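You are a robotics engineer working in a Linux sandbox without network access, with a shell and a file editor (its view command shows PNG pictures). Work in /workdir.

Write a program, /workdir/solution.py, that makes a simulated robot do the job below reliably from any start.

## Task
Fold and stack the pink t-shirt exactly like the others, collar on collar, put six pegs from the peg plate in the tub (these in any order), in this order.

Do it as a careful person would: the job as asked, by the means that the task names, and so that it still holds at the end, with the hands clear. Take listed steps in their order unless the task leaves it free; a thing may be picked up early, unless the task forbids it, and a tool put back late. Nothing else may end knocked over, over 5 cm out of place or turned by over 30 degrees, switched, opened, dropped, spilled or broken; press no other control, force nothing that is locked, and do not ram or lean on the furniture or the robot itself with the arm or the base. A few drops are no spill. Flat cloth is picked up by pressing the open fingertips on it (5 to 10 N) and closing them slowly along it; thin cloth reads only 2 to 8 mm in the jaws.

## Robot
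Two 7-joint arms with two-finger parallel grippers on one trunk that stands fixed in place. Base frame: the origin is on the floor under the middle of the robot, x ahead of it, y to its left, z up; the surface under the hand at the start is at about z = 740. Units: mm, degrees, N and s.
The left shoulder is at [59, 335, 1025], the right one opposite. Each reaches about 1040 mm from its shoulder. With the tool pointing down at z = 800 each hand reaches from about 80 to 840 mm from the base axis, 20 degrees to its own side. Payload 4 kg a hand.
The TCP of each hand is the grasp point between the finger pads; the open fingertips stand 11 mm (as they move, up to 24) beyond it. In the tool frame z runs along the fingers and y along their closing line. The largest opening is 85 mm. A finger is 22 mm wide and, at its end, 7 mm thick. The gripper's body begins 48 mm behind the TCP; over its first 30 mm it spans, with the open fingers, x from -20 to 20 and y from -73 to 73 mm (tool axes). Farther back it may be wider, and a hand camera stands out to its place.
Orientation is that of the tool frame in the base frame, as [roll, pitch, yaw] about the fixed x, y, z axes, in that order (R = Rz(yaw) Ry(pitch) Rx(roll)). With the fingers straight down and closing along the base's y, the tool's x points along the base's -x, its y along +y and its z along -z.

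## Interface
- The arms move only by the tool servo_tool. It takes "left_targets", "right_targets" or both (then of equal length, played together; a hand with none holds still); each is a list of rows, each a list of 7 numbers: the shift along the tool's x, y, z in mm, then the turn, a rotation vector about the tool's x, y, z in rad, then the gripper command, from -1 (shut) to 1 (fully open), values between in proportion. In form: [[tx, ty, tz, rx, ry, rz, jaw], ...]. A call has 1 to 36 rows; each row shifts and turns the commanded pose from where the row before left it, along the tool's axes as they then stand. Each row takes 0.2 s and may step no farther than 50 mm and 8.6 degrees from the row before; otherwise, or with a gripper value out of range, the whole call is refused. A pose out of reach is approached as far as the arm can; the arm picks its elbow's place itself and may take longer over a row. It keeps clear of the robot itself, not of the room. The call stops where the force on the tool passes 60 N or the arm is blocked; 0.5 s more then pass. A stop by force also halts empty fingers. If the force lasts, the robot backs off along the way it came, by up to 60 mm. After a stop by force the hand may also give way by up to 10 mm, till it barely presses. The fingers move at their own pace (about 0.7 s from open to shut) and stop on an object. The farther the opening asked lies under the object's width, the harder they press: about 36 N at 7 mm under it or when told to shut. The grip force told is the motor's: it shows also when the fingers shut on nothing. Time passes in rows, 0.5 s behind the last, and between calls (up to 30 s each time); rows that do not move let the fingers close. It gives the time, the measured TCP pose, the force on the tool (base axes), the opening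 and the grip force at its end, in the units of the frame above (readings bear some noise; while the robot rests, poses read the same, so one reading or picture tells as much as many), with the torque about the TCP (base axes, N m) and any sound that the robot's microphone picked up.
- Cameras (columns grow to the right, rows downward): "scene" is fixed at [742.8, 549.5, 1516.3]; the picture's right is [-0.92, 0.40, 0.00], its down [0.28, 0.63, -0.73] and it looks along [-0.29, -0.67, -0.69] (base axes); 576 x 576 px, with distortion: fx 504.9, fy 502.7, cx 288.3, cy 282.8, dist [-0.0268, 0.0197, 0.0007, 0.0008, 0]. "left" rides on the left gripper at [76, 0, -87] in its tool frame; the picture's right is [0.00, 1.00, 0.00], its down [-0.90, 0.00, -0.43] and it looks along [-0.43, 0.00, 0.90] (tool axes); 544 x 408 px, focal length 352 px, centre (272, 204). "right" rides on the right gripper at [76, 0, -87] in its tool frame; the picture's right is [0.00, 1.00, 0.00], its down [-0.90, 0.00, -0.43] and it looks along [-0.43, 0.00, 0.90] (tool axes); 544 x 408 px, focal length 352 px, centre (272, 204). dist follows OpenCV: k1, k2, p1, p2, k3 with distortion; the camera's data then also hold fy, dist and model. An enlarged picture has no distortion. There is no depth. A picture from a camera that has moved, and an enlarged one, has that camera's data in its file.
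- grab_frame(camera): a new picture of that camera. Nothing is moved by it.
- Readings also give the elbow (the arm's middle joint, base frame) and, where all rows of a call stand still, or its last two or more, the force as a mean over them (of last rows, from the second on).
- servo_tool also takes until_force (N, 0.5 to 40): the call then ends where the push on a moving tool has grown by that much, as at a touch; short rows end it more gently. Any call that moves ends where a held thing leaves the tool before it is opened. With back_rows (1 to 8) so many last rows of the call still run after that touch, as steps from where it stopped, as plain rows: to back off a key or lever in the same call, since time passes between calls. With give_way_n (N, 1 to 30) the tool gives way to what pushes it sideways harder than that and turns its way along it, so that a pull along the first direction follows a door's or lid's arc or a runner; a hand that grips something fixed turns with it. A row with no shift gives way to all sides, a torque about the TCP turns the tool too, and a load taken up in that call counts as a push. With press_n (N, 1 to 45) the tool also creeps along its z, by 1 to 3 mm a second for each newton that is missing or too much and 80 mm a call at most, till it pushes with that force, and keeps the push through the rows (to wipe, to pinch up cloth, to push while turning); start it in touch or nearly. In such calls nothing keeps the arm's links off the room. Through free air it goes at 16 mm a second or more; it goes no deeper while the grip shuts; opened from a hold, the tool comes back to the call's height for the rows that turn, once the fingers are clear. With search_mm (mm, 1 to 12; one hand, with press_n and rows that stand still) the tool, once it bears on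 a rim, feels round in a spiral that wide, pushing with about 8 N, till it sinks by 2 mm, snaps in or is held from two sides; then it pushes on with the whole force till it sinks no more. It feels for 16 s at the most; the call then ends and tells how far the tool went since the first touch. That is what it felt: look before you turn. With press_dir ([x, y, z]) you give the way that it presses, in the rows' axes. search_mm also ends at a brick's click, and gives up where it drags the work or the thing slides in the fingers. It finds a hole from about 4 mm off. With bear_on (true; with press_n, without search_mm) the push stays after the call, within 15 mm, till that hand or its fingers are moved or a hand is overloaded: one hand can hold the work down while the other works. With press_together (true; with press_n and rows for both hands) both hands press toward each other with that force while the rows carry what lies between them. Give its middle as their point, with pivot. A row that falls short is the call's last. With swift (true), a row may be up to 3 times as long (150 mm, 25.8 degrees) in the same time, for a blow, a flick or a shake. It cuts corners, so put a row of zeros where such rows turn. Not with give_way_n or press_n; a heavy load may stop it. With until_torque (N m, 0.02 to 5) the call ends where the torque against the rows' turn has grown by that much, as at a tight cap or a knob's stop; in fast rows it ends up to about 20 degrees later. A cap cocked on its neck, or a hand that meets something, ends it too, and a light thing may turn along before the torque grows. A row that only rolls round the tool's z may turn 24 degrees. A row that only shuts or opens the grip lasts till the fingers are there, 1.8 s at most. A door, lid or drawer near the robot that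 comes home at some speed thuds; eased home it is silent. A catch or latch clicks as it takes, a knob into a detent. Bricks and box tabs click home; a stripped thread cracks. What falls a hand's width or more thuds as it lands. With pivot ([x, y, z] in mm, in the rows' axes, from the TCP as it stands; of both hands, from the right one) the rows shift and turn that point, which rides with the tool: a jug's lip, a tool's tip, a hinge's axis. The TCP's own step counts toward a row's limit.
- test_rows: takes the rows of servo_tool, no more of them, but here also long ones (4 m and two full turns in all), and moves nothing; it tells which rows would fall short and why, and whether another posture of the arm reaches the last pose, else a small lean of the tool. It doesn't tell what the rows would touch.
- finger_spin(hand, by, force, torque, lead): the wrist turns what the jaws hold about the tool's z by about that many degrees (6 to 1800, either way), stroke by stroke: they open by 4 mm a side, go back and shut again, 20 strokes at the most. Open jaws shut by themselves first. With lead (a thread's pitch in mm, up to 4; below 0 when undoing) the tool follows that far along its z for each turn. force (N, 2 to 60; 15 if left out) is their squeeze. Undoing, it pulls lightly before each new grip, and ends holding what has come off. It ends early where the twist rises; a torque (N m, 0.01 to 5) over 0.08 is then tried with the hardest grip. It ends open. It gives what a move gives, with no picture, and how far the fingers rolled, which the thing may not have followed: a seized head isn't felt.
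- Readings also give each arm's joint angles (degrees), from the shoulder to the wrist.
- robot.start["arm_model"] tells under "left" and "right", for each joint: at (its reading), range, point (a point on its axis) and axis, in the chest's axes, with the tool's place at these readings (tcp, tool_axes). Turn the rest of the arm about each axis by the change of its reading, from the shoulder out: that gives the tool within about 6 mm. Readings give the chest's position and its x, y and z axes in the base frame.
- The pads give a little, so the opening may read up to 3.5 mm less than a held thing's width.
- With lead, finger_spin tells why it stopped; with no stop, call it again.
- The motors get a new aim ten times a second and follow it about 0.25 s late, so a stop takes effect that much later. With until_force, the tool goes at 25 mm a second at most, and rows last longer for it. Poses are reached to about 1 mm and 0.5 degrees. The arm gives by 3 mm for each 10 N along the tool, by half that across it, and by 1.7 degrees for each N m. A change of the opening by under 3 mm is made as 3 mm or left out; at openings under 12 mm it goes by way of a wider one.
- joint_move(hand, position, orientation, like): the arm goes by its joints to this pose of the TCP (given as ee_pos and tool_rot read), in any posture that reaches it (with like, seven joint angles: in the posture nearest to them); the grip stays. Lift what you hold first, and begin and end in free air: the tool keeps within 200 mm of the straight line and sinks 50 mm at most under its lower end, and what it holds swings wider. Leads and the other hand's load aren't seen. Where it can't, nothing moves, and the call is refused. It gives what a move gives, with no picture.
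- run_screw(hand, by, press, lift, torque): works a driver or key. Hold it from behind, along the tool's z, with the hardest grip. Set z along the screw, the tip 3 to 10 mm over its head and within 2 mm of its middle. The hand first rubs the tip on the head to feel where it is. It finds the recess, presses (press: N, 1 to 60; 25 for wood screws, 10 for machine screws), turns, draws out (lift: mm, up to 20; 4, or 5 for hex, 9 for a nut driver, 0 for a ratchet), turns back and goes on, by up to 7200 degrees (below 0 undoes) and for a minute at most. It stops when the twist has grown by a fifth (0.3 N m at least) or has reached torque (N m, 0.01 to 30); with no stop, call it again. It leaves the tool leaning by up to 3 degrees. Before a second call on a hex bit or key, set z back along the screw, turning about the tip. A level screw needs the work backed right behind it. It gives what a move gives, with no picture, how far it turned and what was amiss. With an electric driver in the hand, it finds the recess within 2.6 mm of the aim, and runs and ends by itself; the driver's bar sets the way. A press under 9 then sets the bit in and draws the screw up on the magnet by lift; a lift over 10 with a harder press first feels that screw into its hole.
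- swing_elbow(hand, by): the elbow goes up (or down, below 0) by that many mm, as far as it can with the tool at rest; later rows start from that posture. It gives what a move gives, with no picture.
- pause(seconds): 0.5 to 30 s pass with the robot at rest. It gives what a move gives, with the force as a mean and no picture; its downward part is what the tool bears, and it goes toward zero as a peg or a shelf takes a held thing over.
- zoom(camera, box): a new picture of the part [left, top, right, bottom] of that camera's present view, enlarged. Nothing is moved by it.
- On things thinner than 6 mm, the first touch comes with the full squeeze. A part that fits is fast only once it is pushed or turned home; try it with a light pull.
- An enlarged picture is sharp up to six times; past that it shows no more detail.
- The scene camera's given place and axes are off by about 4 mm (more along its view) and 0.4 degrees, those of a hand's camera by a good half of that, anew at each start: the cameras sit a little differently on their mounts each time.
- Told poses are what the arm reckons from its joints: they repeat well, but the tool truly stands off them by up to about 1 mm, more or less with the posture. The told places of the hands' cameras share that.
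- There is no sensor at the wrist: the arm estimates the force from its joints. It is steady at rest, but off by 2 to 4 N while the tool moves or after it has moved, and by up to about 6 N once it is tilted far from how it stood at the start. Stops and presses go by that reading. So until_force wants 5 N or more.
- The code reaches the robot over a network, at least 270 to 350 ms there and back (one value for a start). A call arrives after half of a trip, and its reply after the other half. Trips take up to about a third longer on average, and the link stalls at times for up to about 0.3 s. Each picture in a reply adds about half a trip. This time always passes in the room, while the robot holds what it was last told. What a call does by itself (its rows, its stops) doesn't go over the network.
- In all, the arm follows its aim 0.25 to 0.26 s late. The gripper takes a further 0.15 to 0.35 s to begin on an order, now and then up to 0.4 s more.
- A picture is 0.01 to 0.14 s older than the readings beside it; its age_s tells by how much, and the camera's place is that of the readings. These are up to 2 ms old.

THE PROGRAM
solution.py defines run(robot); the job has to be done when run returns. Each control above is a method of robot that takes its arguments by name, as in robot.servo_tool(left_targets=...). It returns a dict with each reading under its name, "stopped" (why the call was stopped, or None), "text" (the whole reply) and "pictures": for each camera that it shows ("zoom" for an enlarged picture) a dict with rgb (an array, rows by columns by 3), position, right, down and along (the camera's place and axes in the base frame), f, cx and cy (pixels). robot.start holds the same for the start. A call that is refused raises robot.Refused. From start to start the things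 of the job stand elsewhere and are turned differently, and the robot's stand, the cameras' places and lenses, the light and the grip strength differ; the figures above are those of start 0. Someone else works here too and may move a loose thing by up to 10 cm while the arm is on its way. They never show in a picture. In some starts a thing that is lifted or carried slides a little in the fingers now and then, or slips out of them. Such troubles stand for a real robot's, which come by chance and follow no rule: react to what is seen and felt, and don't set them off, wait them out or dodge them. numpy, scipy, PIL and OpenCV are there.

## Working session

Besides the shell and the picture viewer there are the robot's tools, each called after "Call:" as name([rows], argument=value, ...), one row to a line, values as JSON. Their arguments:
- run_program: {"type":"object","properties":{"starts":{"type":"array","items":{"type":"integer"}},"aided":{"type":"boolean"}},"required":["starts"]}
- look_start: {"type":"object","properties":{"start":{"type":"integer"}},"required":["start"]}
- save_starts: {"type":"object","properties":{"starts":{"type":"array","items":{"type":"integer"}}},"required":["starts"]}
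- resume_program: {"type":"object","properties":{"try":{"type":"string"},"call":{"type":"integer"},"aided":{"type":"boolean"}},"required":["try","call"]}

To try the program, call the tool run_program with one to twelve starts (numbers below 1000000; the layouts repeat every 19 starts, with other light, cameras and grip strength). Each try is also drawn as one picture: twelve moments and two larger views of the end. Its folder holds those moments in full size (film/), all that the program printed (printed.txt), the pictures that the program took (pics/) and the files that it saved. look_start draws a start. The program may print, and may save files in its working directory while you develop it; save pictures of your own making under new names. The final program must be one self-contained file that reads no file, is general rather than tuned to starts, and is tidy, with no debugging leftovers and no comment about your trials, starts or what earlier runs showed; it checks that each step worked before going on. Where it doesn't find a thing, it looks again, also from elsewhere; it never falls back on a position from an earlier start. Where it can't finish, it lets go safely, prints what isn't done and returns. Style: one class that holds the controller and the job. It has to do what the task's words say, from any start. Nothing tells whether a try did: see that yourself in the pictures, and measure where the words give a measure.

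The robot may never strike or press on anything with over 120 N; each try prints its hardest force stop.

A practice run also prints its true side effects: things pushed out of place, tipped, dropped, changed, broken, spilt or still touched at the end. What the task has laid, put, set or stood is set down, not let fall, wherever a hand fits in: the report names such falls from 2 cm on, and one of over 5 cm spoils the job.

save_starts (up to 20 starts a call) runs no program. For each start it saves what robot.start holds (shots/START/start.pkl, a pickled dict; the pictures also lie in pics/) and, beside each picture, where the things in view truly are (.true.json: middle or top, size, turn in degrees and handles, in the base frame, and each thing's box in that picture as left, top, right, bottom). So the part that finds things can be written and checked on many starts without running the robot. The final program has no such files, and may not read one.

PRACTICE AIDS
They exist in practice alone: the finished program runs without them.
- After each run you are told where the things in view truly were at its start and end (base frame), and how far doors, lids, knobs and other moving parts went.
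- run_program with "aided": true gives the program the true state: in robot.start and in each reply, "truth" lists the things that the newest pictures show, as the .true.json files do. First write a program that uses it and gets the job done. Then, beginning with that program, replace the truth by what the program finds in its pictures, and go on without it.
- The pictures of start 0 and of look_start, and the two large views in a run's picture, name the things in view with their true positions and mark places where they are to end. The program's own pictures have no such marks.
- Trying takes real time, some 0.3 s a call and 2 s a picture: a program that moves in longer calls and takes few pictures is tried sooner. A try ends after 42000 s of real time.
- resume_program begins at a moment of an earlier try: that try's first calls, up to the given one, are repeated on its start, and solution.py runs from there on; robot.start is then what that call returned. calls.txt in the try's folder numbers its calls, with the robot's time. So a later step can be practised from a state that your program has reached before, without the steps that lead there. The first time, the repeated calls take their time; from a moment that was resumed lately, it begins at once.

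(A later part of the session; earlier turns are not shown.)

```bash
cd /workdir; cat solution.py
```

```text
import sys
sys.path.insert(0,'/workdir')
from devjob import *
TRAY=resample(np.array([(-1,-1),(1,-1),(1,1),(-1,1)])*[112.5,135.],6.0)
def find_tray(picture,guess):
    m=colours(picture)
    for ring,whole in outlines(picture,ndimage.binary_closing(m['brown']|m['cyan']|m['yellow'],iterations=2),TABLE+10):
        if norm(middle(ring)-guess[:2])<120:
            return register(TRAY,ring,np.r_[middle(ring),guess[2]])[0]
def rim_pose(F,g,w,inside):
    uv,n,side,tilt=g; nb=heading(F,n); N=unit(nb)
    z=TABLE+max(4.5,0.5+(w+7)*np.sin(np.radians(tilt)))
    pt=np.r_[place(F,uv)-N*inside,z]; az=nb+side
    ax=tool_axes(np.r_[0,0,0,az,-tilt*N,0]); sg=-np.sign(ax[:2,1]@N)
    return poses_at(pt,az,[-tilt*N],w,[(0,sg*w/2,finger_length(w))])[0]
def truth(d,tag):
    T=d.truth; t=T['clothes tray']; F=np.r_[t['centre'][:2],t['yaw']+90]
    d.log(tag,'tray',F,t.get('tilt'),*[(local(F,T[n]['centre'][:2]),T[n]['yaw']-t['yaw']) for n in('folded blue t-shirt','folded yellow t-shirt') if n in T])
def trial(d,F,uv,n,tilt,w,turn,shift):
    hand='right'; out=outward(hand,place(F,uv)); nb=heading(F,n)
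    side=min(((s+k) for s in(90,-90) for k in(-360,0,360)),key=lambda s:max(abs(nb+s-out),abs(nb+s+turn-out)))
    g=(uv,n,side,tilt); a=rim_pose(F,g,w,3.5+5); d.log('TRIAL',uv,n,tilt,w,'strain',strain(hand,a))
    up=-tool_axes(a)[:,2]
    d.move({hand:[shifted(a,(0,0,150)),shifted(a,up*60)]},140); d.peek(a[:3],120)
    ok=d.move({hand:[shifted(a,up*20),(a,8)]},until_force=10); d.peek(a[:3],120)
    if not ok and d.aim[hand][2]>a[2]+3: d.log('blocked',d.aim[hand][2]-a[2]); d.move({hand:shifted(a,up*90)}); return F
    b=rim_pose(F,g,4,4); b[6]=0
    d.move({hand:[(a+b)/2,b,b,b]})
    G=F+np.r_[shift,turn]; route=[]
    for t in np.arange(1,7)/6:
        p=rim_pose(F+(G-F)*t,g,4,4); p[6]=0; route.append(p)
    d.log('strain',strain(hand,np.array(route)))
    d.move({hand:route},25)
    c=rim_pose(G,g,w-4,5); up=-tool_axes(c)[:,2]
    d.move({hand:[c,c,(shifted(c,up*30),15),shifted(c,up*90)]}); d.log('wanted',G); return G
E=((0,135),(0,1));EC=((-80,135),(0,1));NE=((0,-135),(0,-1));LS=((-112.5,0),(-1,0));LC=((-112.5,115),(-1,0));NC=((-80,-135),(0,-1))
PLAN={0:[(*EC,10,22,-60,(-20,80)),(*EC,10,22,60,(20,-80)),(*NE,18,16,-60,(0,60)),(*LS,18,16,60,(0,-60))],
 17:[(*NE,20,18,-120,(-60,180)),(*NE,20,18,120,(60,-180)),(*LC,10,22,-40,(-40,40)),(*NC,15,18,40,(40,-40))],
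 18:[(*E,15,20,-120,(-30,120)),(*E,15,20,120,(30,-120)),(*EC,0,22,-30,(0,40)),(*NE,10,18,30,(0,-40))]}
def go(d):
    d.survey(); F=d.pile.copy()
    for T in PLAN[d.start%19]+[None]:
        p=d.view('right',np.r_[F[:2],PILE_TOP],440); F=find_tray(p,F); truth(d,'now'); d.log('seen',F)
        if T is None: break
        try: F=trial(d,F,*T)
        except Mishap as m:
            d.log('MISHAP',m); d.move({'right':[shifted(d.aim['right'],opening=20),shifted(d.aim['right'],(0,0,80),20)]})
run=guard(go)
```

```bash
cd /workdir; cat src/a_head.py src/b_see.py
```

```text
"""Folds the pink t-shirt, stacks it on the pile of folded shirts, then puts the six pegs in the tub.

The shirt is drawn out of its heap, spread by its sleeves, turned over by its hem so that it lies
flat on its front, folded in from both sides, folded in half, and laid on the pile collar up.
Lengths are in mm and angles in degrees, in the robot's base frame.
"""
import cv2
import numpy as np
from scipy import ndimage
from scipy.optimize import least_squares
from scipy.spatial import cKDTree
from scipy.spatial.transform import Rotation

HANDS = ("left", "right")
SIDE = {"left": 1, "right": -1}
SHOULDER = {"left": np.array([59.0, 335.0, 1025.0]), "right": np.array([59.0, -335.0, 1025.0])}
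UPPER_ARM, FOREARM, WRIST_TO_TCP, TCP_TO_TIP = 421.0, 314.0, 310.0, 24.2

TABLE = 740.0
HEAP_TOP = TABLE + 111
PILE_TOP, PILE_WIDTH, PILE_LENGTH = TABLE + 46, 189.0, 229.0
TUB_FLOOR, TUB_RIM, TUB_RADIUS = TABLE + 4, TABLE + 75, 58.0
PEGS, PEG_FOOT, PEG_HEIGHT = 6, TABLE + 4, 16.0

# Half the outline of the flat shirt: u across from its middle, v down from the collar.
HALF_SHIRT = np.array([(0, 13), (51, 0), (62, 13), (135, 44), (247, 114), (198, 195), (162, 185), (162, 437), (0, 437)], float)
SHIRT_LENGTH, SHIRT_WIDTH = 437.0, 324.0

EMPTY = 1.2  # jaws that read less than this hold nothing
MAP_ORIGIN, MAP_CELL, MAP_SHAPE = np.array([60.0, -1500.0]), 4.0, (290, 750)


class Mishap(Exception):
    """A step did not come out as it should."""


# ---------------------------------------------------------------- plane geometry

def unit(degrees):
    return np.stack([np.cos(np.radians(degrees)), np.sin(np.radians(degrees))], -1)


def bearing(vector):
    return float(np.degrees(np.arctan2(vector[1], vector[0])))


def wrap(degrees, period=360.0):
    return (degrees + period / 2) % period - period / 2


def norm(vectors):
    return np.linalg.norm(vectors, axis=-1)


def place(frame, points):
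    """A frame is (x, y, bearing of v); its points are (u, v), with u a quarter turn clockwise from v."""
    return frame[:2] + np.asarray(points, float) @ unit(frame[2] - np.array([90, 0]))


def local(frame, points):
    return (np.asarray(points, float) - frame[:2]) @ unit(frame[2] - np.array([90, 0])).T


def heading(frame, way):
    return bearing(place(frame, way) - frame[:2])


def resample(ring, step):
    ring = np.vstack([ring, ring[:1]])
    way = np.r_[0, np.cumsum(norm(np.diff(ring, axis=0)))]
    at = np.arange(0, way[-1], step)
    return np.c_[np.interp(at, way, ring[:, 0]), np.interp(at, way, ring[:, 1])]


def area(ring):
    return cv2.contourArea(ring.astype(np.float32))


def middle(ring):
    moments = cv2.moments(ring.astype(np.float32))
    return np.array([moments["m10"], moments["m01"]]) / moments["m00"]


def box(ring):
    """The smallest rectangle round a ring: middle, width, length and bearing of the length."""
    centre, (a, b), angle = cv2.minAreaRect(ring.astype(np.float32))
    return np.array(centre), min(a, b), max(a, b), angle if a > b else angle + 90


def corner(ring, way, among=None):
    """The ring's farthest point along `way`, and the unit vector from there into the ring."""
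    tip = (ring if among is None else ring[among])[np.argmax((ring if among is None else ring[among]) @ way)]
    inward = ring[norm(ring - tip) < 35].mean(0) - tip
    return tip, inward / max(norm(inward), 1e-6)


def register(model, ring, frame):
    """Moves the frame till its model points lie on the ring. Also gives each point's distance from it."""
    tree = cKDTree(ring)
    for scale in (15.0, 3.0):
        fit = least_squares(lambda d: tree.query(place(frame + d - 100, model))[0], np.full(3, 100.0),
                            loss="cauchy", f_scale=scale, diff_step=0.004, x_scale=[1, 1, 0.3], max_nfev=25)
        frame = frame + fit.x - 100
    return frame, tree.query(place(frame, model))[0]


SHIRT = resample(np.vstack([HALF_SHIRT, HALF_SHIRT[::-1] * [-1, 1]]), 8.0)


def fit_shirt(ring):
    tree = cKDTree(ring)
    frames = [np.r_[middle(ring) - middle(SHIRT)[1] * unit(turn), turn] for turn in range(0, 360, 10)]
    frames.sort(key=lambda frame: np.minimum(tree.query(place(frame, SHIRT))[0], 40).mean())
    return min((register(SHIRT, ring, frame) for frame in frames[:2]), key=lambda fit: np.minimum(fit[1], 40).mean())


# ---------------------------------------------------------------- pictures

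def ground(picture, pixels, z):
    """Where the rays through these pixels (column, row) meet the level z."""
    flat = (np.asarray(pixels, float) + 0.5 - [picture["cx"], picture["cy"]]) / picture["f"]
    rays = flat[:, :1] * picture["right"] + flat[:, 1:] * picture["down"] + picture["along"]
    eye = np.asarray(picture["position"], float)
    return eye[:2] + rays[:, :2] * ((z - eye[2]) / np.minimum(rays[:, 2], -0.05))[:, None]


def sample(picture, layer, points, z):
    """The values of a per-pixel layer at a grid of places (x, y) on the level z; 0 outside the picture."""
    rays = np.dstack([points, np.full(points.shape[:2], z)]) - picture["position"]
    scale = picture["f"] / np.maximum(rays @ picture["along"], 1e-3)
    columns = np.clip(rays @ picture["right"] * scale + picture["cx"] - 0.5, -9, 9999).astype(np.float32)
    rows = np.clip(rays @ picture["down"] * scale + picture["cy"] - 0.5, -9, 9999).astype(np.float32)
    return cv2.remap(layer.astype(np.float32), columns, rows, cv2.INTER_LINEAR)


def colours(picture):
    """Masks of the colours that matter, with the camera's cast judged from the blue table."""
    rgb = cv2.GaussianBlur(picture["rgb"].astype(np.float32), (0, 0), 0.7)
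    red, green, blue = np.moveaxis(np.log(rgb + 4), -1, 0)
    warm, purple = red - blue, red + blue - 2 * green
    if (warm < -0.25).mean() > 0.05:
        purple = purple - np.clip(np.median(purple[warm < -0.25]), -0.12, 0.06)
    lit = rgb.max(-1) > 45
    masks = {
        "table": (warm < -0.15) & (np.abs(purple) < 0.085),
        "pink": (purple > 0.28) & (red - green < 0.95) & (red - green > 0.16) & (blue - green > -0.12),
        "cyan": (warm < -0.06) & (purple < -0.075) & lit,
        "brown": (warm > 0.3) & (purple < 0.28),
        "yellow": (warm > 0.2) & (purple < -0.05 - 0.3 * warm) & lit,
        "white": (warm > -0.13) & (warm < 0.33) & (np.abs(purple) < 0.13) & (rgb.max(-1) > 70),
    }
    return {name: mask if name == "yellow" else ndimage.binary_opening(mask) for name, mask in masks.items()}


def outlines(picture, mask, z):
    """The blobs of a mask as (outline on the level z, whether it is wholly in the picture), largest first."""
    found = []
    for pixels in cv2.findContours(mask.astype(np.uint8), cv2.RETR_EXTERNAL, cv2.CHAIN_APPROX_NONE)[0]:
        if cv2.contourArea(pixels) >= 40:
            pixels = pixels[:, 0]
            whole = pixels.min() > 2 and (pixels.max(0) < np.array(mask.shape[::-1]) - 3).all()
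            smooth = ndimage.gaussian_filter1d(pixels.astype(float), 1.2, axis=0, mode="wrap")
            found.append((resample(ground(picture, smooth, z), 1.0), bool(whole)))
    return sorted(found, key=lambda blob: -area(blob[0]))


def find_pink(picture, z):
    blobs = outlines(picture, colours(picture)["pink"], z)
    return blobs[0] if blobs and area(blobs[0][0]) > 6000 else (None, False)


def find_pile(picture):
    """The frame of the top shirt (its middle, with v toward the collar), and whether all of it is in view."""
    cyan = colours(picture)["cyan"]
    for ring, whole in outlines(picture, cyan, PILE_TOP - 5):
        centre, width, length, along = box(ring)
        if area(ring) < 9000 or length > 1.25 * PILE_LENGTH:
            continue
        grid = np.stack(np.meshgrid(np.arange(-60, 61, 2.0), np.arange(25, 96, 2.0)), -1)
        shade = cv2.GaussianBlur(np.log(picture["rgb"][..., 1] + 4.0), (0, 0), 1.0)
        creases = []
        for end in (grid, -grid):
            points = place(np.r_[centre, along], end)
            inside = ndimage.binary_erosion(sample(picture, cyan, points, PILE_TOP) > 0.5, iterations=6, border_value=1)
            lines = np.abs(ndimage.gaussian_laplace(sample(picture, shade, points, PILE_TOP), 2.0))
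            creases.append((lines * inside).sum() / (inside.sum() + 1))
        frame = np.r_[centre, wrap(along + (180 if creases[1] > creases[0] else 0))]
        return frame, whole and area(ring) > 0.75 * PILE_WIDTH * PILE_LENGTH
    return None, False


def find_tub(picture):
    """The middle of the tub's rim: a circle that is white just inside and not just outside."""
    steps = np.arange(-600, 601, 2.0)
    grid = np.stack(np.meshgrid(steps, steps, indexing="ij"), -1) + np.asarray(picture["position"][:2])
    white = sample(picture, colours(picture)["white"], grid, TUB_RIM)
    radii = 2 * np.hypot(*np.mgrid[-36:37, -36:37]) - TUB_RADIUS
    inner, outer = (radii > -7) & (radii < 0), (radii > 1) & (radii < 8)
    score = cv2.filter2D(white, -1, (inner / inner.sum() - outer / outer.sum()).astype(np.float32))
    best = np.unravel_index(np.argmax(score), score.shape)
    if score[best] < 0.53:
        return None
    return grid[(score > 0.9 * score[best]) & (norm(grid - grid[best]) < 12)].mean(0)


def find_pegs(picture):
    """Yellow things of a peg's size, each as a frame with v along it."""
    pegs = []
    for ring, whole in outlines(picture, colours(picture)["yellow"], PEG_FOOT + 0.6 * PEG_HEIGHT):
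        hull = resample(cv2.convexHull(ring.astype(np.float32))[:, 0].astype(float), 1.0)
        if not whole or len(hull) < 130:
            continue
        moments = cv2.moments(hull.astype(np.float32))
        frame = np.r_[middle(hull), bearing((moments["mu20"] - moments["mu02"], 2 * moments["mu11"])) / 2]
        u, v = local(frame, hull).T
        if 62 < np.ptp(v) < 92 and 11 < np.ptp(u) < 38:
            pegs.append(np.r_[place(frame, (0, (v.min() + v.max()) / 2)), frame[2]])
    return pegs
```

```bash
cd /workdir; cat src/c_arm.py src/d_job.py
```

```text
# ---------------------------------------------------------------- poses
# A pose is (x, y, z of the TCP, azimuth of the tool's x, lean x, lean y, opening). The lean tells by how
# many degrees, and to which side, the fingers point away from straight down.

def tool_axes(poses):
    c, s = np.cos(np.radians(poses[..., 3])), np.sin(np.radians(poses[..., 3]))
    zero = np.zeros_like(c)
    upright = np.stack([c, s, zero, s, -c, zero, zero, zero, zero - 1], -1).reshape(*c.shape, 3, 3)
    return Rotation.from_rotvec(np.stack([poses[..., 5], -poses[..., 4], zero], -1), degrees=True).as_matrix() @ upright


def poses_at(points, az, leans, opening, offsets):
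    """The poses that put the tool's points `offsets` at `points`, one for each lean."""
    poses = np.zeros((len(leans), 7))
    poses[:, 3], poses[:, 4:6], poses[:, 6] = az, leans, opening
    poses[:, :3] = points - (tool_axes(poses) @ np.asarray(offsets, float)[..., None])[..., 0]
    return poses


def strain(hand, poses):
    """How far (mm or degrees) poses lie outside the arm's comfortable range; 0 inside."""
    fingers = tool_axes(poses)[..., 2]
    arm = poses[..., :3] - WRIST_TO_TCP * fingers - SHOULDER[hand]
    span = np.clip(norm(arm), 275, 712)[..., None]
    line = arm / norm(arm)[..., None]
    up = [0, 0, 1] - line[..., 2:] * line
    along = (span ** 2 + FOREARM ** 2 - UPPER_ARM ** 2) / (2 * span)
    forearm = (along * line - np.sqrt(FOREARM ** 2 - along ** 2) * up / (norm(up)[..., None] + 1e-9)) / FOREARM
    bend = np.degrees(np.arccos(np.clip((forearm * fingers).sum(-1), -1, 1)))
    return np.abs(norm(arm) - span[..., 0]) + np.maximum(bend - 106, 0) + np.maximum(110 - arm[..., 0], 0)


def outward(hand, point):
    return bearing(np.asarray(point[:2]) - SHOULDER[hand][:2])


def finger_length(opening):
    """How far the fingertips stand beyond the TCP."""
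    return TCP_TO_TIP - 57.15 * (1 - np.sqrt(1 - (opening / 114.3 - 0.103) ** 2))


def shifted(pose, by=(0, 0, 0), opening=None):
    return np.r_[pose[:3] + by, pose[3:6], pose[6] if opening is None else opening]


def servo_rows(path):
    rows = []
    for a, b in zip(path, path[1:]):
        axes = tool_axes(a)
        turn = Rotation.from_matrix(axes.T @ tool_axes(b)).as_rotvec()
        rows.append(np.r_[axes.T @ (b[:3] - a[:3]), turn, np.clip(b[6] / 42.5 - 1, -1, 1)].tolist())
    return rows


LEANS = np.stack(np.meshgrid(np.arange(-100, 101, 4.0), np.arange(-100, 101, 4.0)), -1).reshape(-1, 2)


class Job:
    """Controls the two arms and does the job."""

    def __init__(self, robot):
        self.robot = robot
        self.now = robot.start
        self.aim = {}
        for hand in HANDS:
            roll = self.now[hand + "_joint angles"][6]
            self.aim[hand] = self.measured(hand, outward(hand, self.now[hand + "_ee_pos"]) - SIDE[hand] * roll)
        self.holding = set()
        self.cells = MAP_ORIGIN + MAP_CELL * np.stack(np.mgrid[:MAP_SHAPE[0], :MAP_SHAPE[1]], -1)
        self.bare = np.zeros(MAP_SHAPE, bool)
        self.low = np.zeros(MAP_SHAPE, bool)
        self.views = []
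        self.plan = self.pile = self.frame = self.ring = None

    # ------------------------------------------------------------ moving

    def measured(self, hand, near_az):
        axes = Rotation.from_euler("xyz", self.now[hand + "_tool_rot"], degrees=True).as_matrix()
        fingers = axes[:, 2]
        lean = unit(bearing(fingers)) * bearing((-fingers[2], norm(fingers[:2])))
        upright = Rotation.from_rotvec([-lean[1], lean[0], 0.0], degrees=True).as_matrix() @ axes
        az = near_az + wrap(bearing(upright[:, 0]) - near_az)
        return np.r_[self.now[hand + "_ee_pos"], az, lean, self.now[hand + "_opening"]]

    def tip(self, hand):
        return self.aim[hand][:3] + TCP_TO_TIP * tool_axes(self.aim[hand])[:, 2]

    def pose(self, hand, point, az=None, opening=None, lean=(0, 0), offset=(0, 0, TCP_TO_TIP), rather=None):
        """The pose with the fingertips at a point, as near to the wished lean as the arm allows.

        `rather` is the bearing along which the lean had best give way."""
        az = self.aim[hand][3] if az is None else az
        opening = self.aim[hand][6] if opening is None else opening
        options = poses_at(point, az, LEANS + lean, opening, offset)
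        cost = 20 * strain(hand, options) + norm(LEANS) + 1e3 * (norm(LEANS + lean) > 105)
        if rather is not None:
            cost += 3 * np.abs(LEANS @ unit(rather + 90))
        return options[np.argmin(cost)]

    def raised(self, hand, pose, height):
        """A pose that much higher, leaning more if the arm needs it."""
        return self.pose(hand, pose[:3] + (0, 0, height), pose[3], pose[6], pose[4:6], (0, 0, 0))

    def best_hand(self, *points):
        """The hand that reaches all the points with the least lean."""
        def effort(hand):
            return max(norm(self.pose(hand, point)[4:6]) + 0.01 * norm(point - SHOULDER[hand]) for point in map(np.array, points))
        return min(HANDS, key=effort)

    def move(self, routes, step=48.0, **options):
        """Takes the hands through their waypoints together; a waypoint is a pose or (pose, step).

        Returns False if the touch asked for in the options ended the move."""
        routes = {hand: route if isinstance(route, list) else [route] for hand, route in routes.items()}
        paths = {hand: [self.aim[hand]] for hand in routes}
        for k in range(max(map(len, routes.values()))):
            goals, count = {}, 1
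            for hand, route in routes.items():
                goal = route[min(k, len(route) - 1)]
                goals[hand], pace = goal if isinstance(goal, tuple) else (goal, step)
                change = goals[hand] - paths[hand][-1]
                turn = abs(change[3]) + norm(change[4:6])
                count = max(count, norm(change[:3]) / pace, turn / (24 if step > 50 else 8))
            for hand, goal in goals.items():
                part = np.linspace(paths[hand][-1], goal, int(np.ceil(count - 1e-6)) + 1)[1:]
                part[:, 6] = goal[6]
                paths[hand].extend(part)
        count = len(paths[next(iter(paths))]) - 1
        for first in range(0, count, 36):
            parts = {hand: np.array(path[first:first + 37]) for hand, path in paths.items()}
            rows = {hand + "_targets": servo_rows(part) for hand, part in parts.items()}
            self.now = self.robot.servo_tool(**rows, **options, **({"swift": True} if step > 50 else {}))
            stopped = self.now["stopped"]
            short = any("out of reach" in key for key in self.now)
            reached = int(np.argmin(sum(norm(part[:, :3] - self.now[hand + "_ee_pos"]) for hand, part in parts.items())))
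            for hand, part in parts.items():
                self.aim[hand] = part[reached if stopped else -1].copy()
                if stopped or short:
                    self.aim[hand][:6] = self.measured(hand, self.aim[hand][3])[:6]
            if any(self.now[hand + "_opening"] < EMPTY for hand in self.holding):
                raise Mishap("it slipped out of the fingers")
            if stopped and "held thing" in stopped:
                return self.move({hand: path[min(first + reached + 1, count):] for hand, path in paths.items()}, step, **options)
            if stopped and "until_force" in options:
                return False
            if stopped:
                raise Mishap("the arm met something")
        if any(norm(self.aim[hand][:3] - path[-1][:3]) > 25 for hand, path in paths.items()):
            raise Mishap("a place was out of reach")
        return True

    def swing(self, hand, pose):
        """Goes to a pose by the joints, into the posture with the elbow up and the wrist unwound."""
        axes = tool_axes(pose)
        out = outward(hand, pose[:3] - WRIST_TO_TCP * axes[:, 2])
        like = [-SIDE[hand] * out, 15, 0, 80, 0, 80, float(np.clip(-SIDE[hand] * (pose[3] - out), -170, 170))]
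        try:
            self.now = self.robot.joint_move(hand=hand, position=pose[:3].tolist(), like=like,
                                             orientation=Rotation.from_matrix(axes).as_euler("xyz", degrees=True).tolist())
            self.aim[hand][:6] = self.measured(hand, pose[3])[:6] if self.now["stopped"] else pose[:6]
        except self.robot.Refused:
            self.move({hand: pose}, 140)

    def straighten(self, hand):
        """The elbow sinks to one side over many moves, which uses up the joints' range."""
        joints = self.now[hand + "_joint angles"]
        if max(abs(joints[2]), abs(joints[4])) > 55:
            self.swing(hand, self.aim[hand].copy())

    def parked(self, hand, clear_of):
        """A pose high up on the hand's own side, well away from a place."""
        y = SIDE[hand] * max(260, SIDE[hand] * clear_of[1] + 500)
        return self.pose(hand, (440, y, 1130), 0, 85, (20, 0))

    def alone(self, hand, pose, place_of_work):
        """Takes one empty hand to a pose and the other out of its way."""
        other = HANDS[hand == "left"]
        goals = {hand: pose, other: self.parked(other, place_of_work)}
        self.move({h: [self.raised(h, self.aim[h], np.clip(920 - self.aim[h][2], 0, 200)), goal] for h, goal in goals.items()}, 140)

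    # ------------------------------------------------------------ looking

    def picture(self, hand):
        return self.robot.grab_frame(camera=hand)["pictures"][hand]

    def view(self, hand, point, distance, opening=85):
        """Looks down on a point, which comes to lie a little above the open fingers in the picture."""
        sight = np.array([76.0, 0.0, -87.0]) + distance * np.array([-0.35, 0.0, 0.937])
        self.alone(hand, self.pose(hand, point, 0, opening, (25, 0), sight), point)
        for each in HANDS:
            self.straighten(each)
        return self.picture(hand)

    def chart(self, picture):
        """Enters in the map where a picture shows bare table, and where nothing but flat wooden things."""
        masks = colours(picture)
        self.views.append(picture)
        self.bare |= sample(picture, masks["table"], self.cells, TABLE) > 0.5
        self.low |= sample(picture, masks["table"] | masks["brown"], self.cells, TABLE) > 0.5
        labels, _ = ndimage.label(ndimage.binary_opening(self.bare, iterations=2))
        if labels.any():
            self.table = labels == 1 + np.argmax(np.bincount(labels.ravel())[1:])
        before = (self.cells[..., 0] < np.percentile(self.cells[self.table][:, 0], 2) + 12)
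        self.room = MAP_CELL * (ndimage.distance_transform_edt(self.table) - ndimage.distance_transform_edt(~self.table))
        self.tip_room = MAP_CELL * ndimage.distance_transform_edt(self.table | before)
        self.hand_room = MAP_CELL * ndimage.distance_transform_edt(ndimage.binary_closing(self.low, iterations=2) | before)

    @staticmethod
    def lookup(layer, points):
        cells = np.clip(np.rint((points[..., :2] - MAP_ORIGIN) / MAP_CELL).astype(int), 0, np.array(MAP_SHAPE) - 1)
        return layer[cells[..., 0], cells[..., 1]]

    def sweep(self):
        """Pictures from high up all along the table, keeping well inside the part of it seen so far."""
        for hand, way in (("right", -1), ("left", 1)):
            y = 250.0 * way
            for _ in range(4):
                self.alone(hand, self.pose(hand, (490, y, 1290), 0, 85, (37, 0)), (490, y))
                picture = self.picture(hand)
                self.chart(picture)
                yield picture
                farther = min(way * y + 300, (way * self.cells[self.table][:, 1]).max() - 280, 760)
                if farther < way * y + 80:
                    break
                y = way * farther

    def search(self, find, what):
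        """What `find` makes of the first picture that shows the thing."""
        for pictures in (self.views[::-1], self.sweep()):
            for picture in pictures:
                found = find(picture)
                if found is not None:
                    return found
        raise Mishap(f"{what} was not found")

    # ------------------------------------------------------------ the lie of the table

    def survey(self):
        """Finds the pile and the free stretch of table where the shirt can be spread."""
        for hand, y in (("left", 400), ("right", -200)):
            self.swing(hand, self.pose(hand, (494, y, 1290), 0, 85, (37, 0)))
        for hand in HANDS:
            self.chart(self.picture(hand))
        self.see_pile()
        self.chart(self.views.pop())
        self.plan_spread()
        for opening in (0, 85):
            self.chart(self.view_patch(opening))
        self.plan_spread()

    def see_pile(self):
        guess = self.pile
        for _ in range(4):
            if guess is None:
                guess = self.search(lambda picture: find_pile(picture)[0], "the pile")
            point = np.r_[guess[:2], PILE_TOP]
            self.views.append(self.view(self.best_hand(point), point, 440))
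            found, whole = find_pile(self.views[-1])
            if whole and norm(found[:2] - guess[:2]) < 50:
                self.pile = found
                return
            if found is None:
                self.views.clear()
            guess = found
        raise Mishap("the pile was not found")

    def plan_spread(self):
        """Chooses the frame for the flat shirt: collar away, clear of other things and in reach of both hands."""
        inside = np.stack(np.meshgrid([-100, -35, 35, 100], np.arange(60, 400, 65)), -1).reshape(-1, 2)
        model = np.minimum(np.vstack([SHIRT[::2], inside]), [999, SHIRT_LENGTH - 10])
        necks = self.cells[::2, ::2][self.room[::2, ::2] > 0]
        options = []
        for turn in range(-16, 17, 4):
            spread = necks[:, None] + place(np.array([0, 0, 180 + turn]), model)
            cost = (np.maximum(25 - self.lookup(self.room, spread), 0) ** 2).mean(1) + 0.3 * abs(turn)
            cost += 0.05 * np.maximum(60 - self.lookup(self.room, spread[:, np.abs(model[:, 0]) > 150]).min(1), 0)
            for hand in HANDS:
                far = necks + place(np.array([0, 0, 180 + turn]), (SIDE[hand] * 142, 0))
                cost += 0.25 * np.maximum(norm(far - SHOULDER[hand][:2]) - 930, 0)
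            options.append((cost.min(), np.r_[necks[np.argmin(cost)], 180 + turn]))
        self.plan = min(options, key=lambda option: option[0])[1]
        self.folder = self.best_hand(*(self.spot(u, v) for u in (-150, 150) for v in (100, 400)))

    def spot(self, u, v, height=0):
        return np.r_[place(self.plan, (u, v)), TABLE + height]

    def view_patch(self, opening=85):
        return self.view(self.folder, self.spot(0, 190), 680, opening)

    def see_shirt(self):
        self.ring, _ = find_pink(self.view_patch(), TABLE + 6)
        if self.ring is None:
            raise Mishap("the shirt is not on the free part of the table")

    # ------------------------------------------------------------ handling cloth

    def touch_pose(self, hand, spot, inward, turn, opening, level, slack):
        """The pose whose fingertips stand on a spot and close along the bearing `inward`, ready to turn by `turn`.

        The spot moves inward and the closing line turns as far as reach and nearby things demand."""
        inset, off, side, tilt = (a.ravel() for a in np.meshgrid(
            [0, 6, 12, 20, 30, 42], np.arange(-slack, slack + 1, 10), [-90, 90], [0, 8, -8, 16, -16, 24, -24, 30, 36, 42, 48, 54]))
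        out = outward(hand, spot)
        az = out + wrap(inward + off + side - out)
        points = np.c_[spot + inset[:, None] * unit(inward), np.full(len(az), level)]
        edges = np.c_[-9 * np.clip(tilt / 16, -1, 1), 0 * az, np.full(len(az), finger_length(opening))]
        poses = poses_at(points, az, tilt[:, None] * unit(az), opening, edges)
        bulk = [(x * wide, y * (opening / 2 + extra), z) for x in (-1, 1) for y in (-1, 0, 1)
                for wide, extra, z in ((11, 8, finger_length(opening)), (14, 22, -10), (20, 33, -48))]
        bulk += [(x, y, -80) for x in (-38, 60, 100) for y in (-30, 30)]
        bulk = poses[:, None, :3] + np.einsum("nij,kj->nki", tool_axes(poses), np.array(bulk))
        scrape = (np.maximum(10 - self.lookup(self.tip_room, bulk), 0) * (bulk[..., 2] < TABLE + 25)
                  + np.maximum(14 - self.lookup(self.hand_room, bulk), 0) * (bulk[..., 2] < TUB_RIM + 8)).max(1)
        twist = np.maximum(np.abs(az - out), np.abs(az + turn - out))
        cost = (10 * strain(hand, poses) + 6 * scrape + inset + 0.8 * np.abs(off) + 0.5 * np.abs(tilt)
                + 0.1 * twist + 10 * np.maximum(twist - 145, 0))
        return poses[np.argmin(cost)]

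    def pinch(self, grips, opening=40, bias=1.0, level=TABLE, slack=30, press=3.0):
        """Pinches up cloth; a grip is (spot, bearing into the cloth, turn to follow).

        With a bias of 1 the inner finger stays where it is, so the cloth beyond it is not dragged."""
        touch = {hand: self.touch_pose(hand, *grip, opening, level, slack) for hand, grip in grips.items()}
        self.move({hand: [self.raised(hand, pose, 170), shifted(pose, (0, 0, 80))] for hand, pose in touch.items()}, 140)
        routes = {}
        for hand, pose in touch.items():
            _, across, fingers = tool_axes(pose).T
            across = across * np.sign(across[:2] @ unit(grips[hand][1]))
            pressed = shifted(pose, (0, 0, -press))
            routes[hand] = [shifted(pose, (0, 0, 16)), (pressed, 10), pressed]
            for gap in [*np.arange(opening - 14, 0, -14), 0, 0, 0]:
                rise = fingers * (finger_length(opening) - finger_length(gap))
                routes[hand].append(shifted(pressed, rise + across * bias * (opening - max(gap, 4)) / 2, gap))
        self.move(routes)
        self.confirm_grip(grips)

    def confirm_grip(self, hands):
        for _ in range(3):
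            if max(self.now[hand + "_opening"] for hand in hands) > 11:
                self.now = self.robot.pause(seconds=0.7)
        if min(self.now[hand + "_opening"] for hand in hands) < EMPTY:
            self.let_go({hand: np.zeros(2) for hand in hands})
            raise Mishap("the fingers caught no cloth")
        self.holding = set(hands)

    def let_go(self, ways, comb=0, opening=40):
        """Opens the hands and draws them off, each its own way; `comb` mm of that stroke the cloth flat."""
        self.holding = set()
        routes = {}
        for hand, way in ways.items():
            start, way = shifted(self.aim[hand], opening=opening), np.r_[way, 0]
            stroke = (shifted(start, way * comb + (0, 0, 2)), 14) if comb else shifted(start, way * 6 + (0, 0, 14))
            routes[hand] = [start, start, stroke, shifted(start, way * (comb + 12) + (0, 0, 60))]
        self.move(routes)

    def arc(self, hand, target, turn, lean, rise, count=7):
        """Waypoints that carry held cloth over to a target, as a page is turned."""
        start, route = self.tip(hand), []
        for part in np.arange(1, count + 1) / count:
            way = 0.35 * (1 - np.cos(np.pi * part)) + 0.3 * part
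            point = start + (target - start) * way + (0, 0, rise * norm(target - start) * np.sin(np.pi * part))
            route.append(self.pose(hand, point, self.aim[hand][3] + turn * way, 0, (1 - way) * self.aim[hand][4:6] + way * np.asarray(lean)))
        return route

    def lay_with_both(self, turns, waypoints):
        """Lifts what both hands hold and lays it toward the robot; a waypoint is (span, v, height, lean)."""
        ahead = -unit(self.plan[2])
        routes = {hand: [self.pose(hand, self.spot(SIDE[hand] * span / 2, v, height), self.aim[hand][3] + turns[hand], 0, lean * ahead)
                         for span, v, height, lean in waypoints] for hand in HANDS}
        self.move({hand: [shifted(self.aim[hand], (0, 0, 60)), routes[hand][0]] for hand in HANDS})
        self.move({hand: routes[hand][1:] for hand in HANDS}, 45)
        self.let_go({hand: -ahead for hand in HANDS})

    # ------------------------------------------------------------ spreading the shirt

    def draw_out_heap(self):
        """Takes the heap by its crown and trails it over the table, which leaves the sleeves at its tail."""
        def whole_heap(picture):
            ring, whole = find_pink(picture, TABLE + 25)
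            return middle(ring) if ring is not None else None

        centre = self.search(whole_heap, "the pink shirt")
        hand = self.best_hand(np.r_[centre, TABLE + 65], self.spot(0, 40, 50))
        for _ in range(3):
            seen = whole_heap(self.view(hand, np.r_[centre, TABLE + 25], 450))
            if seen is None:
                raise Mishap("the pink shirt was not found")
            centre, off = seen, norm(seen - centre)
            if off < 40:
                break
        self.log("heap", centre)
        az = 21
        crown = self.pose(hand, np.r_[centre + 14 * unit(az), HEAP_TOP - 46], az, 85, 35 * unit(az))
        self.move({hand: [shifted(crown, (-50, -15, 120)), shifted(crown, (-30, -10, 50)), (crown, 30), shifted(crown, opening=0)]})
        self.confirm_grip([hand])
        self.move({hand: [shifted(self.aim[hand], (-15, 0, 60)), self.pose(hand, np.r_[centre - (45, 0), 1110], lean=crown[4:6])]}, 100)
        self.trail(hand, -90 + self.plan[2] - 180)

    def trail(self, hand, az):
        reach = [norm(self.spot(0, 250) - SHOULDER[each]) for each in HANDS]
        u = np.clip(0.1 * (reach[0] - reach[1]), -45, 45)
        self.move({hand: self.pose(hand, self.spot(u, 315, 340), az)}, 100)
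        self.move({hand: [self.pose(hand, self.spot(u, v, height)) for v, height in ((315, 246), (175, 136), (35, 46))]})
        self.let_go({hand: np.zeros(2)}, opening=70)

    def spread_by_sleeves(self):
        grips = {}
        for hand in HANDS:
            tip, inward = corner(self.ring, unit(heading(self.plan, (SIDE[hand], 0.55))))
            grips[hand] = (tip + 16 * inward, bearing(inward), 0)
            self.log("sleeve", tip, bearing(inward))
        self.pinch(grips, bias=0.5, slack=70)
        span = self.K["span"]
        self.lay_with_both({hand: 0 for hand in HANDS}, [(span, 110, 420, 30), (span, 45, 385, 45), (span, 85, 305, 45),
                                                         (span, 240, 135, 25), (340, 385, 40, 0), (290, 415, 14, 0)])

    def turn_over_by_hem(self):
        grips = {}
        for hand in HANDS:
            tip, inward = corner(self.ring, unit(heading(self.plan, (0.6 * SIDE[hand], -1))))
            grips[hand] = (tip + 16 * inward, heading(self.plan, (-SIDE[hand], 1)), -90 * SIDE[hand])
            self.log("hem", local(self.plan, tip), bearing(inward))
        self.pinch(grips, bias=0.5)
        span = 284
        self.lay_with_both({hand: -90 * SIDE[hand] for hand in HANDS}, [(span, 40, 464, 30), (span, -22, 428, 45), (span, 14, 358, 45),
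                                                                        (span, 196, 156, 25), (span, 378, 36, 0), (span, 416, 8, 0)])

    # ------------------------------------------------------------ folding

    def track(self, still):
        """Looks again and moves the shirt's frame with the part of the outline that should be unchanged."""
        before = local(self.frame, self.ring[::6])
        self.see_shirt()
        frame, _ = register(before[still(*before.T)], self.ring, self.frame)
        self.log("track", frame - self.frame)
        self.frame = frame

    def edge(self, side, v):
        """How far out the outline lies on one side at a level v."""
        outline = local(self.frame, self.ring)
        level = np.abs(outline[:, 1] - v) < 15
        return (side * outline[level, 0]).max() if level.any() else 0.0

    def fold_side(self, side, line):
        """Folds the sleeve, then the hem corner of one side over the line u = side * line."""
        hand, over = self.folder, unit(heading(self.frame, (-side, 0)))
        tip, _ = corner(self.ring, unit(heading(self.frame, (side, -0.15))), local(self.frame, self.ring)[:, 1] < 260)
        self.pinch({hand: (tip + 13 * over + 4 * unit(self.frame[2]), heading(self.frame, (-side, 0.1)), 0)}, slack=60)
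        u, v = local(self.frame, self.tip(hand)[:2])
        K = self.K
        target = np.r_[place(self.frame, (side * (2 * line + K["sk"]) - u, v)), TABLE + K["sz"] + (8 if side < 0 else 0)]
        self.log("sleeve tip", local(self.frame, tip), "held", u, v, "line", line)
        self.move({hand: self.arc(hand, target, 0, -K["slean"] * over, 0.36)}, 35)
        self.let_go({hand: over}, K["scomb"], K["sop"])
        self.track(lambda u, v: side * u < 55)
        self.log("edges", [self.edge(side, v) for v in (60, 130, 200)])

        tip, inward = corner(self.ring, unit(heading(self.frame, (side, 0.7))), local(self.frame, self.ring)[:, 1] > 300)
        turn = float(np.clip(2 * wrap(bearing(over) - bearing(inward)), -100, 100)) if K["hturn"] is None else -side * K["hturn"]
        self.pinch({hand: (tip + 16 * inward, bearing(inward), turn)})
        depth = norm(self.tip(hand)[:2] - tip) / np.sqrt(2)
        target = np.r_[place(self.frame, (side * (2 * line - SHIRT_WIDTH / 2 + depth + K["hk"]), SHIRT_LENGTH - depth + K["hv"])), TABLE + K["hz"]]
        self.log("hem tip", local(self.frame, tip), bearing(inward), "depth", depth, "turn", turn)
        self.move({hand: self.arc(hand, target, turn, -K["hlean"] * over, 0.42, 5)}, 35)
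        self.let_go({hand: over}, 0, K["hop"])
        self.track(lambda u, v: (v < 40) | (side * u < 55))
        self.log("edges", [self.edge(side, v) for v in (60, 130, 200, 300, 390)])

    def fold_in_half(self):
        """Brings the hem up to the collar with both hands. Where a hand cannot reach so far, the hem is
        first lifted high enough to draw the whole shirt nearer."""
        K = self.K
        up = -unit(self.frame[2])
        outline = local(self.frame, self.ring)
        left, right = self.edge(1, 385), self.edge(-1, 385)
        grips = {}
        for hand in HANDS:
            u = (left - right) / 2 + SIDE[hand] * max((left + right) / 2 - K["fu"], 63)
            v = outline[np.abs(outline[:, 0] - u) < 15, 1].max()
            grips[hand] = (place(self.frame, (u, v - 16)), bearing(up) - SIDE[hand] * K["fc"], 0)
        self.pinch(grips, bias=0.5)
        held = {hand: local(self.frame, self.tip(hand)[:2]) for hand in HANDS}
        centre = (self.edge(1, 100) - self.edge(-1, 100)) / 2
        half_span = (held["left"][0] - held["right"][0]) / 2
        leans = {hand: 25 * up - 20 * unit(heading(self.frame, (SIDE[hand], 0))) for hand in HANDS}
        for draw in (0, 70, 100, 130, 160, 190):
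            ends = {hand: np.r_[place(self.frame, (centre + SIDE[hand] * half_span, K["fv"] + draw)), TABLE + 22] for hand in HANDS}
            if all(norm(self.pose(hand, ends[hand], lean=leans[hand])[4:6]) < 56 for hand in HANDS):
                break
        self.log("half", held, centre, "draw", draw)
        if draw:
            self.move({hand: [self.pose(hand, self.tip(hand) + (0, 0, height), lean=self.aim[hand][4:6])
                              for height in (60, 72 + 1.13 * draw, 150)] for hand in HANDS}, 30)
        self.move({hand: self.arc(hand, ends[hand], 0, leans[hand], 0.2 if draw else 0.36, 8) for hand in HANDS}, 35)
        self.let_go({hand: up for hand in HANDS}, K["fcomb"])
        self.see_shirt()
        self.log("packet", box(self.ring), "in frame", local(self.frame, self.ring).min(0), local(self.frame, self.ring).max(0))

    def stack(self):
        """Lifts the folded shirt by its fold, turns it round and lays it on the pile from the collar end."""
        K = self.K
        self.see_pile()
        self.see_shirt()
        centre, _, _, along = box(self.ring)
        packet = np.r_[centre, self.frame[2] + wrap(along - self.frame[2], 90)]
        outline = local(packet, self.ring)
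        fold_end = outline[:, 1] > outline[:, 1].max() - 60
        u = (outline[fold_end, 0].min() + outline[fold_end, 0].max()) / 2
        v = outline[np.abs(outline[:, 0] - u) < 25, 1].max()
        spot, up = place(packet, (u, v - K["tdepth"])), -unit(packet[2])
        hand = self.best_hand(np.r_[spot, TABLE], np.r_[place(self.pile, (0, 100)), PILE_TOP + 200])
        turn = wrap(self.pile[2] - bearing(up)) + 180 * SIDE[hand]
        self.pinch({hand: (spot, bearing(up), turn)}, K["top"], K["tbias"], slack=0)
        az, lifted = self.aim[hand][3] + turn, self.tip(hand)
        self.move({hand: [self.pose(hand, lifted + np.r_[up * ahead, height]) for ahead, height in ((25, 80), (120, 320))]})
        route = [self.pose(hand, np.r_[place(self.pile, (0, K["tend"] - PILE_LENGTH / 2 + ahead)), PILE_TOP + height], az, 0,
                           lean * unit(self.pile[2]), rather=self.pile[2]) for ahead, height, lean in K["tpath"]]
        self.log("route", np.array(route))
        self.move({hand: route[0]}, 60)
        self.move({hand: route[1:]}, 30)
        self.let_go({hand: -unit(self.pile[2])}, K["tcomb"], K["trel"])
        ring, _ = find_pink(self.view(hand, np.r_[self.pile[:2], PILE_TOP], 440), PILE_TOP + 10)
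        self.log("stacked", self.pile, local(self.pile, ring).min(0), local(self.pile, ring).max(0), "fill", area(ring) / np.prod(box(ring)[1:3]))

    def do_shirt(self):
        self.draw_out_heap()
        self.see_shirt()
        self.spread_by_sleeves()
        self.see_shirt()
        self.turn_over_by_hem()
        self.see_shirt()
        self.frame, misfit = fit_shirt(self.ring)
        self.log("fit", self.frame - self.plan, misfit.mean())
        if misfit.mean() > 14:
            raise Mishap("the shirt does not lie flat")
        self.fold_side(1, PILE_WIDTH / 2)
        first = np.mean([self.edge(1, v) for v in (130, 250, 380)])
        self.fold_side(-1, PILE_WIDTH / 2 + np.clip(0.5 * (PILE_WIDTH / 2 - first), -10, 10))
        self.fold_in_half()
        self.stack()
```

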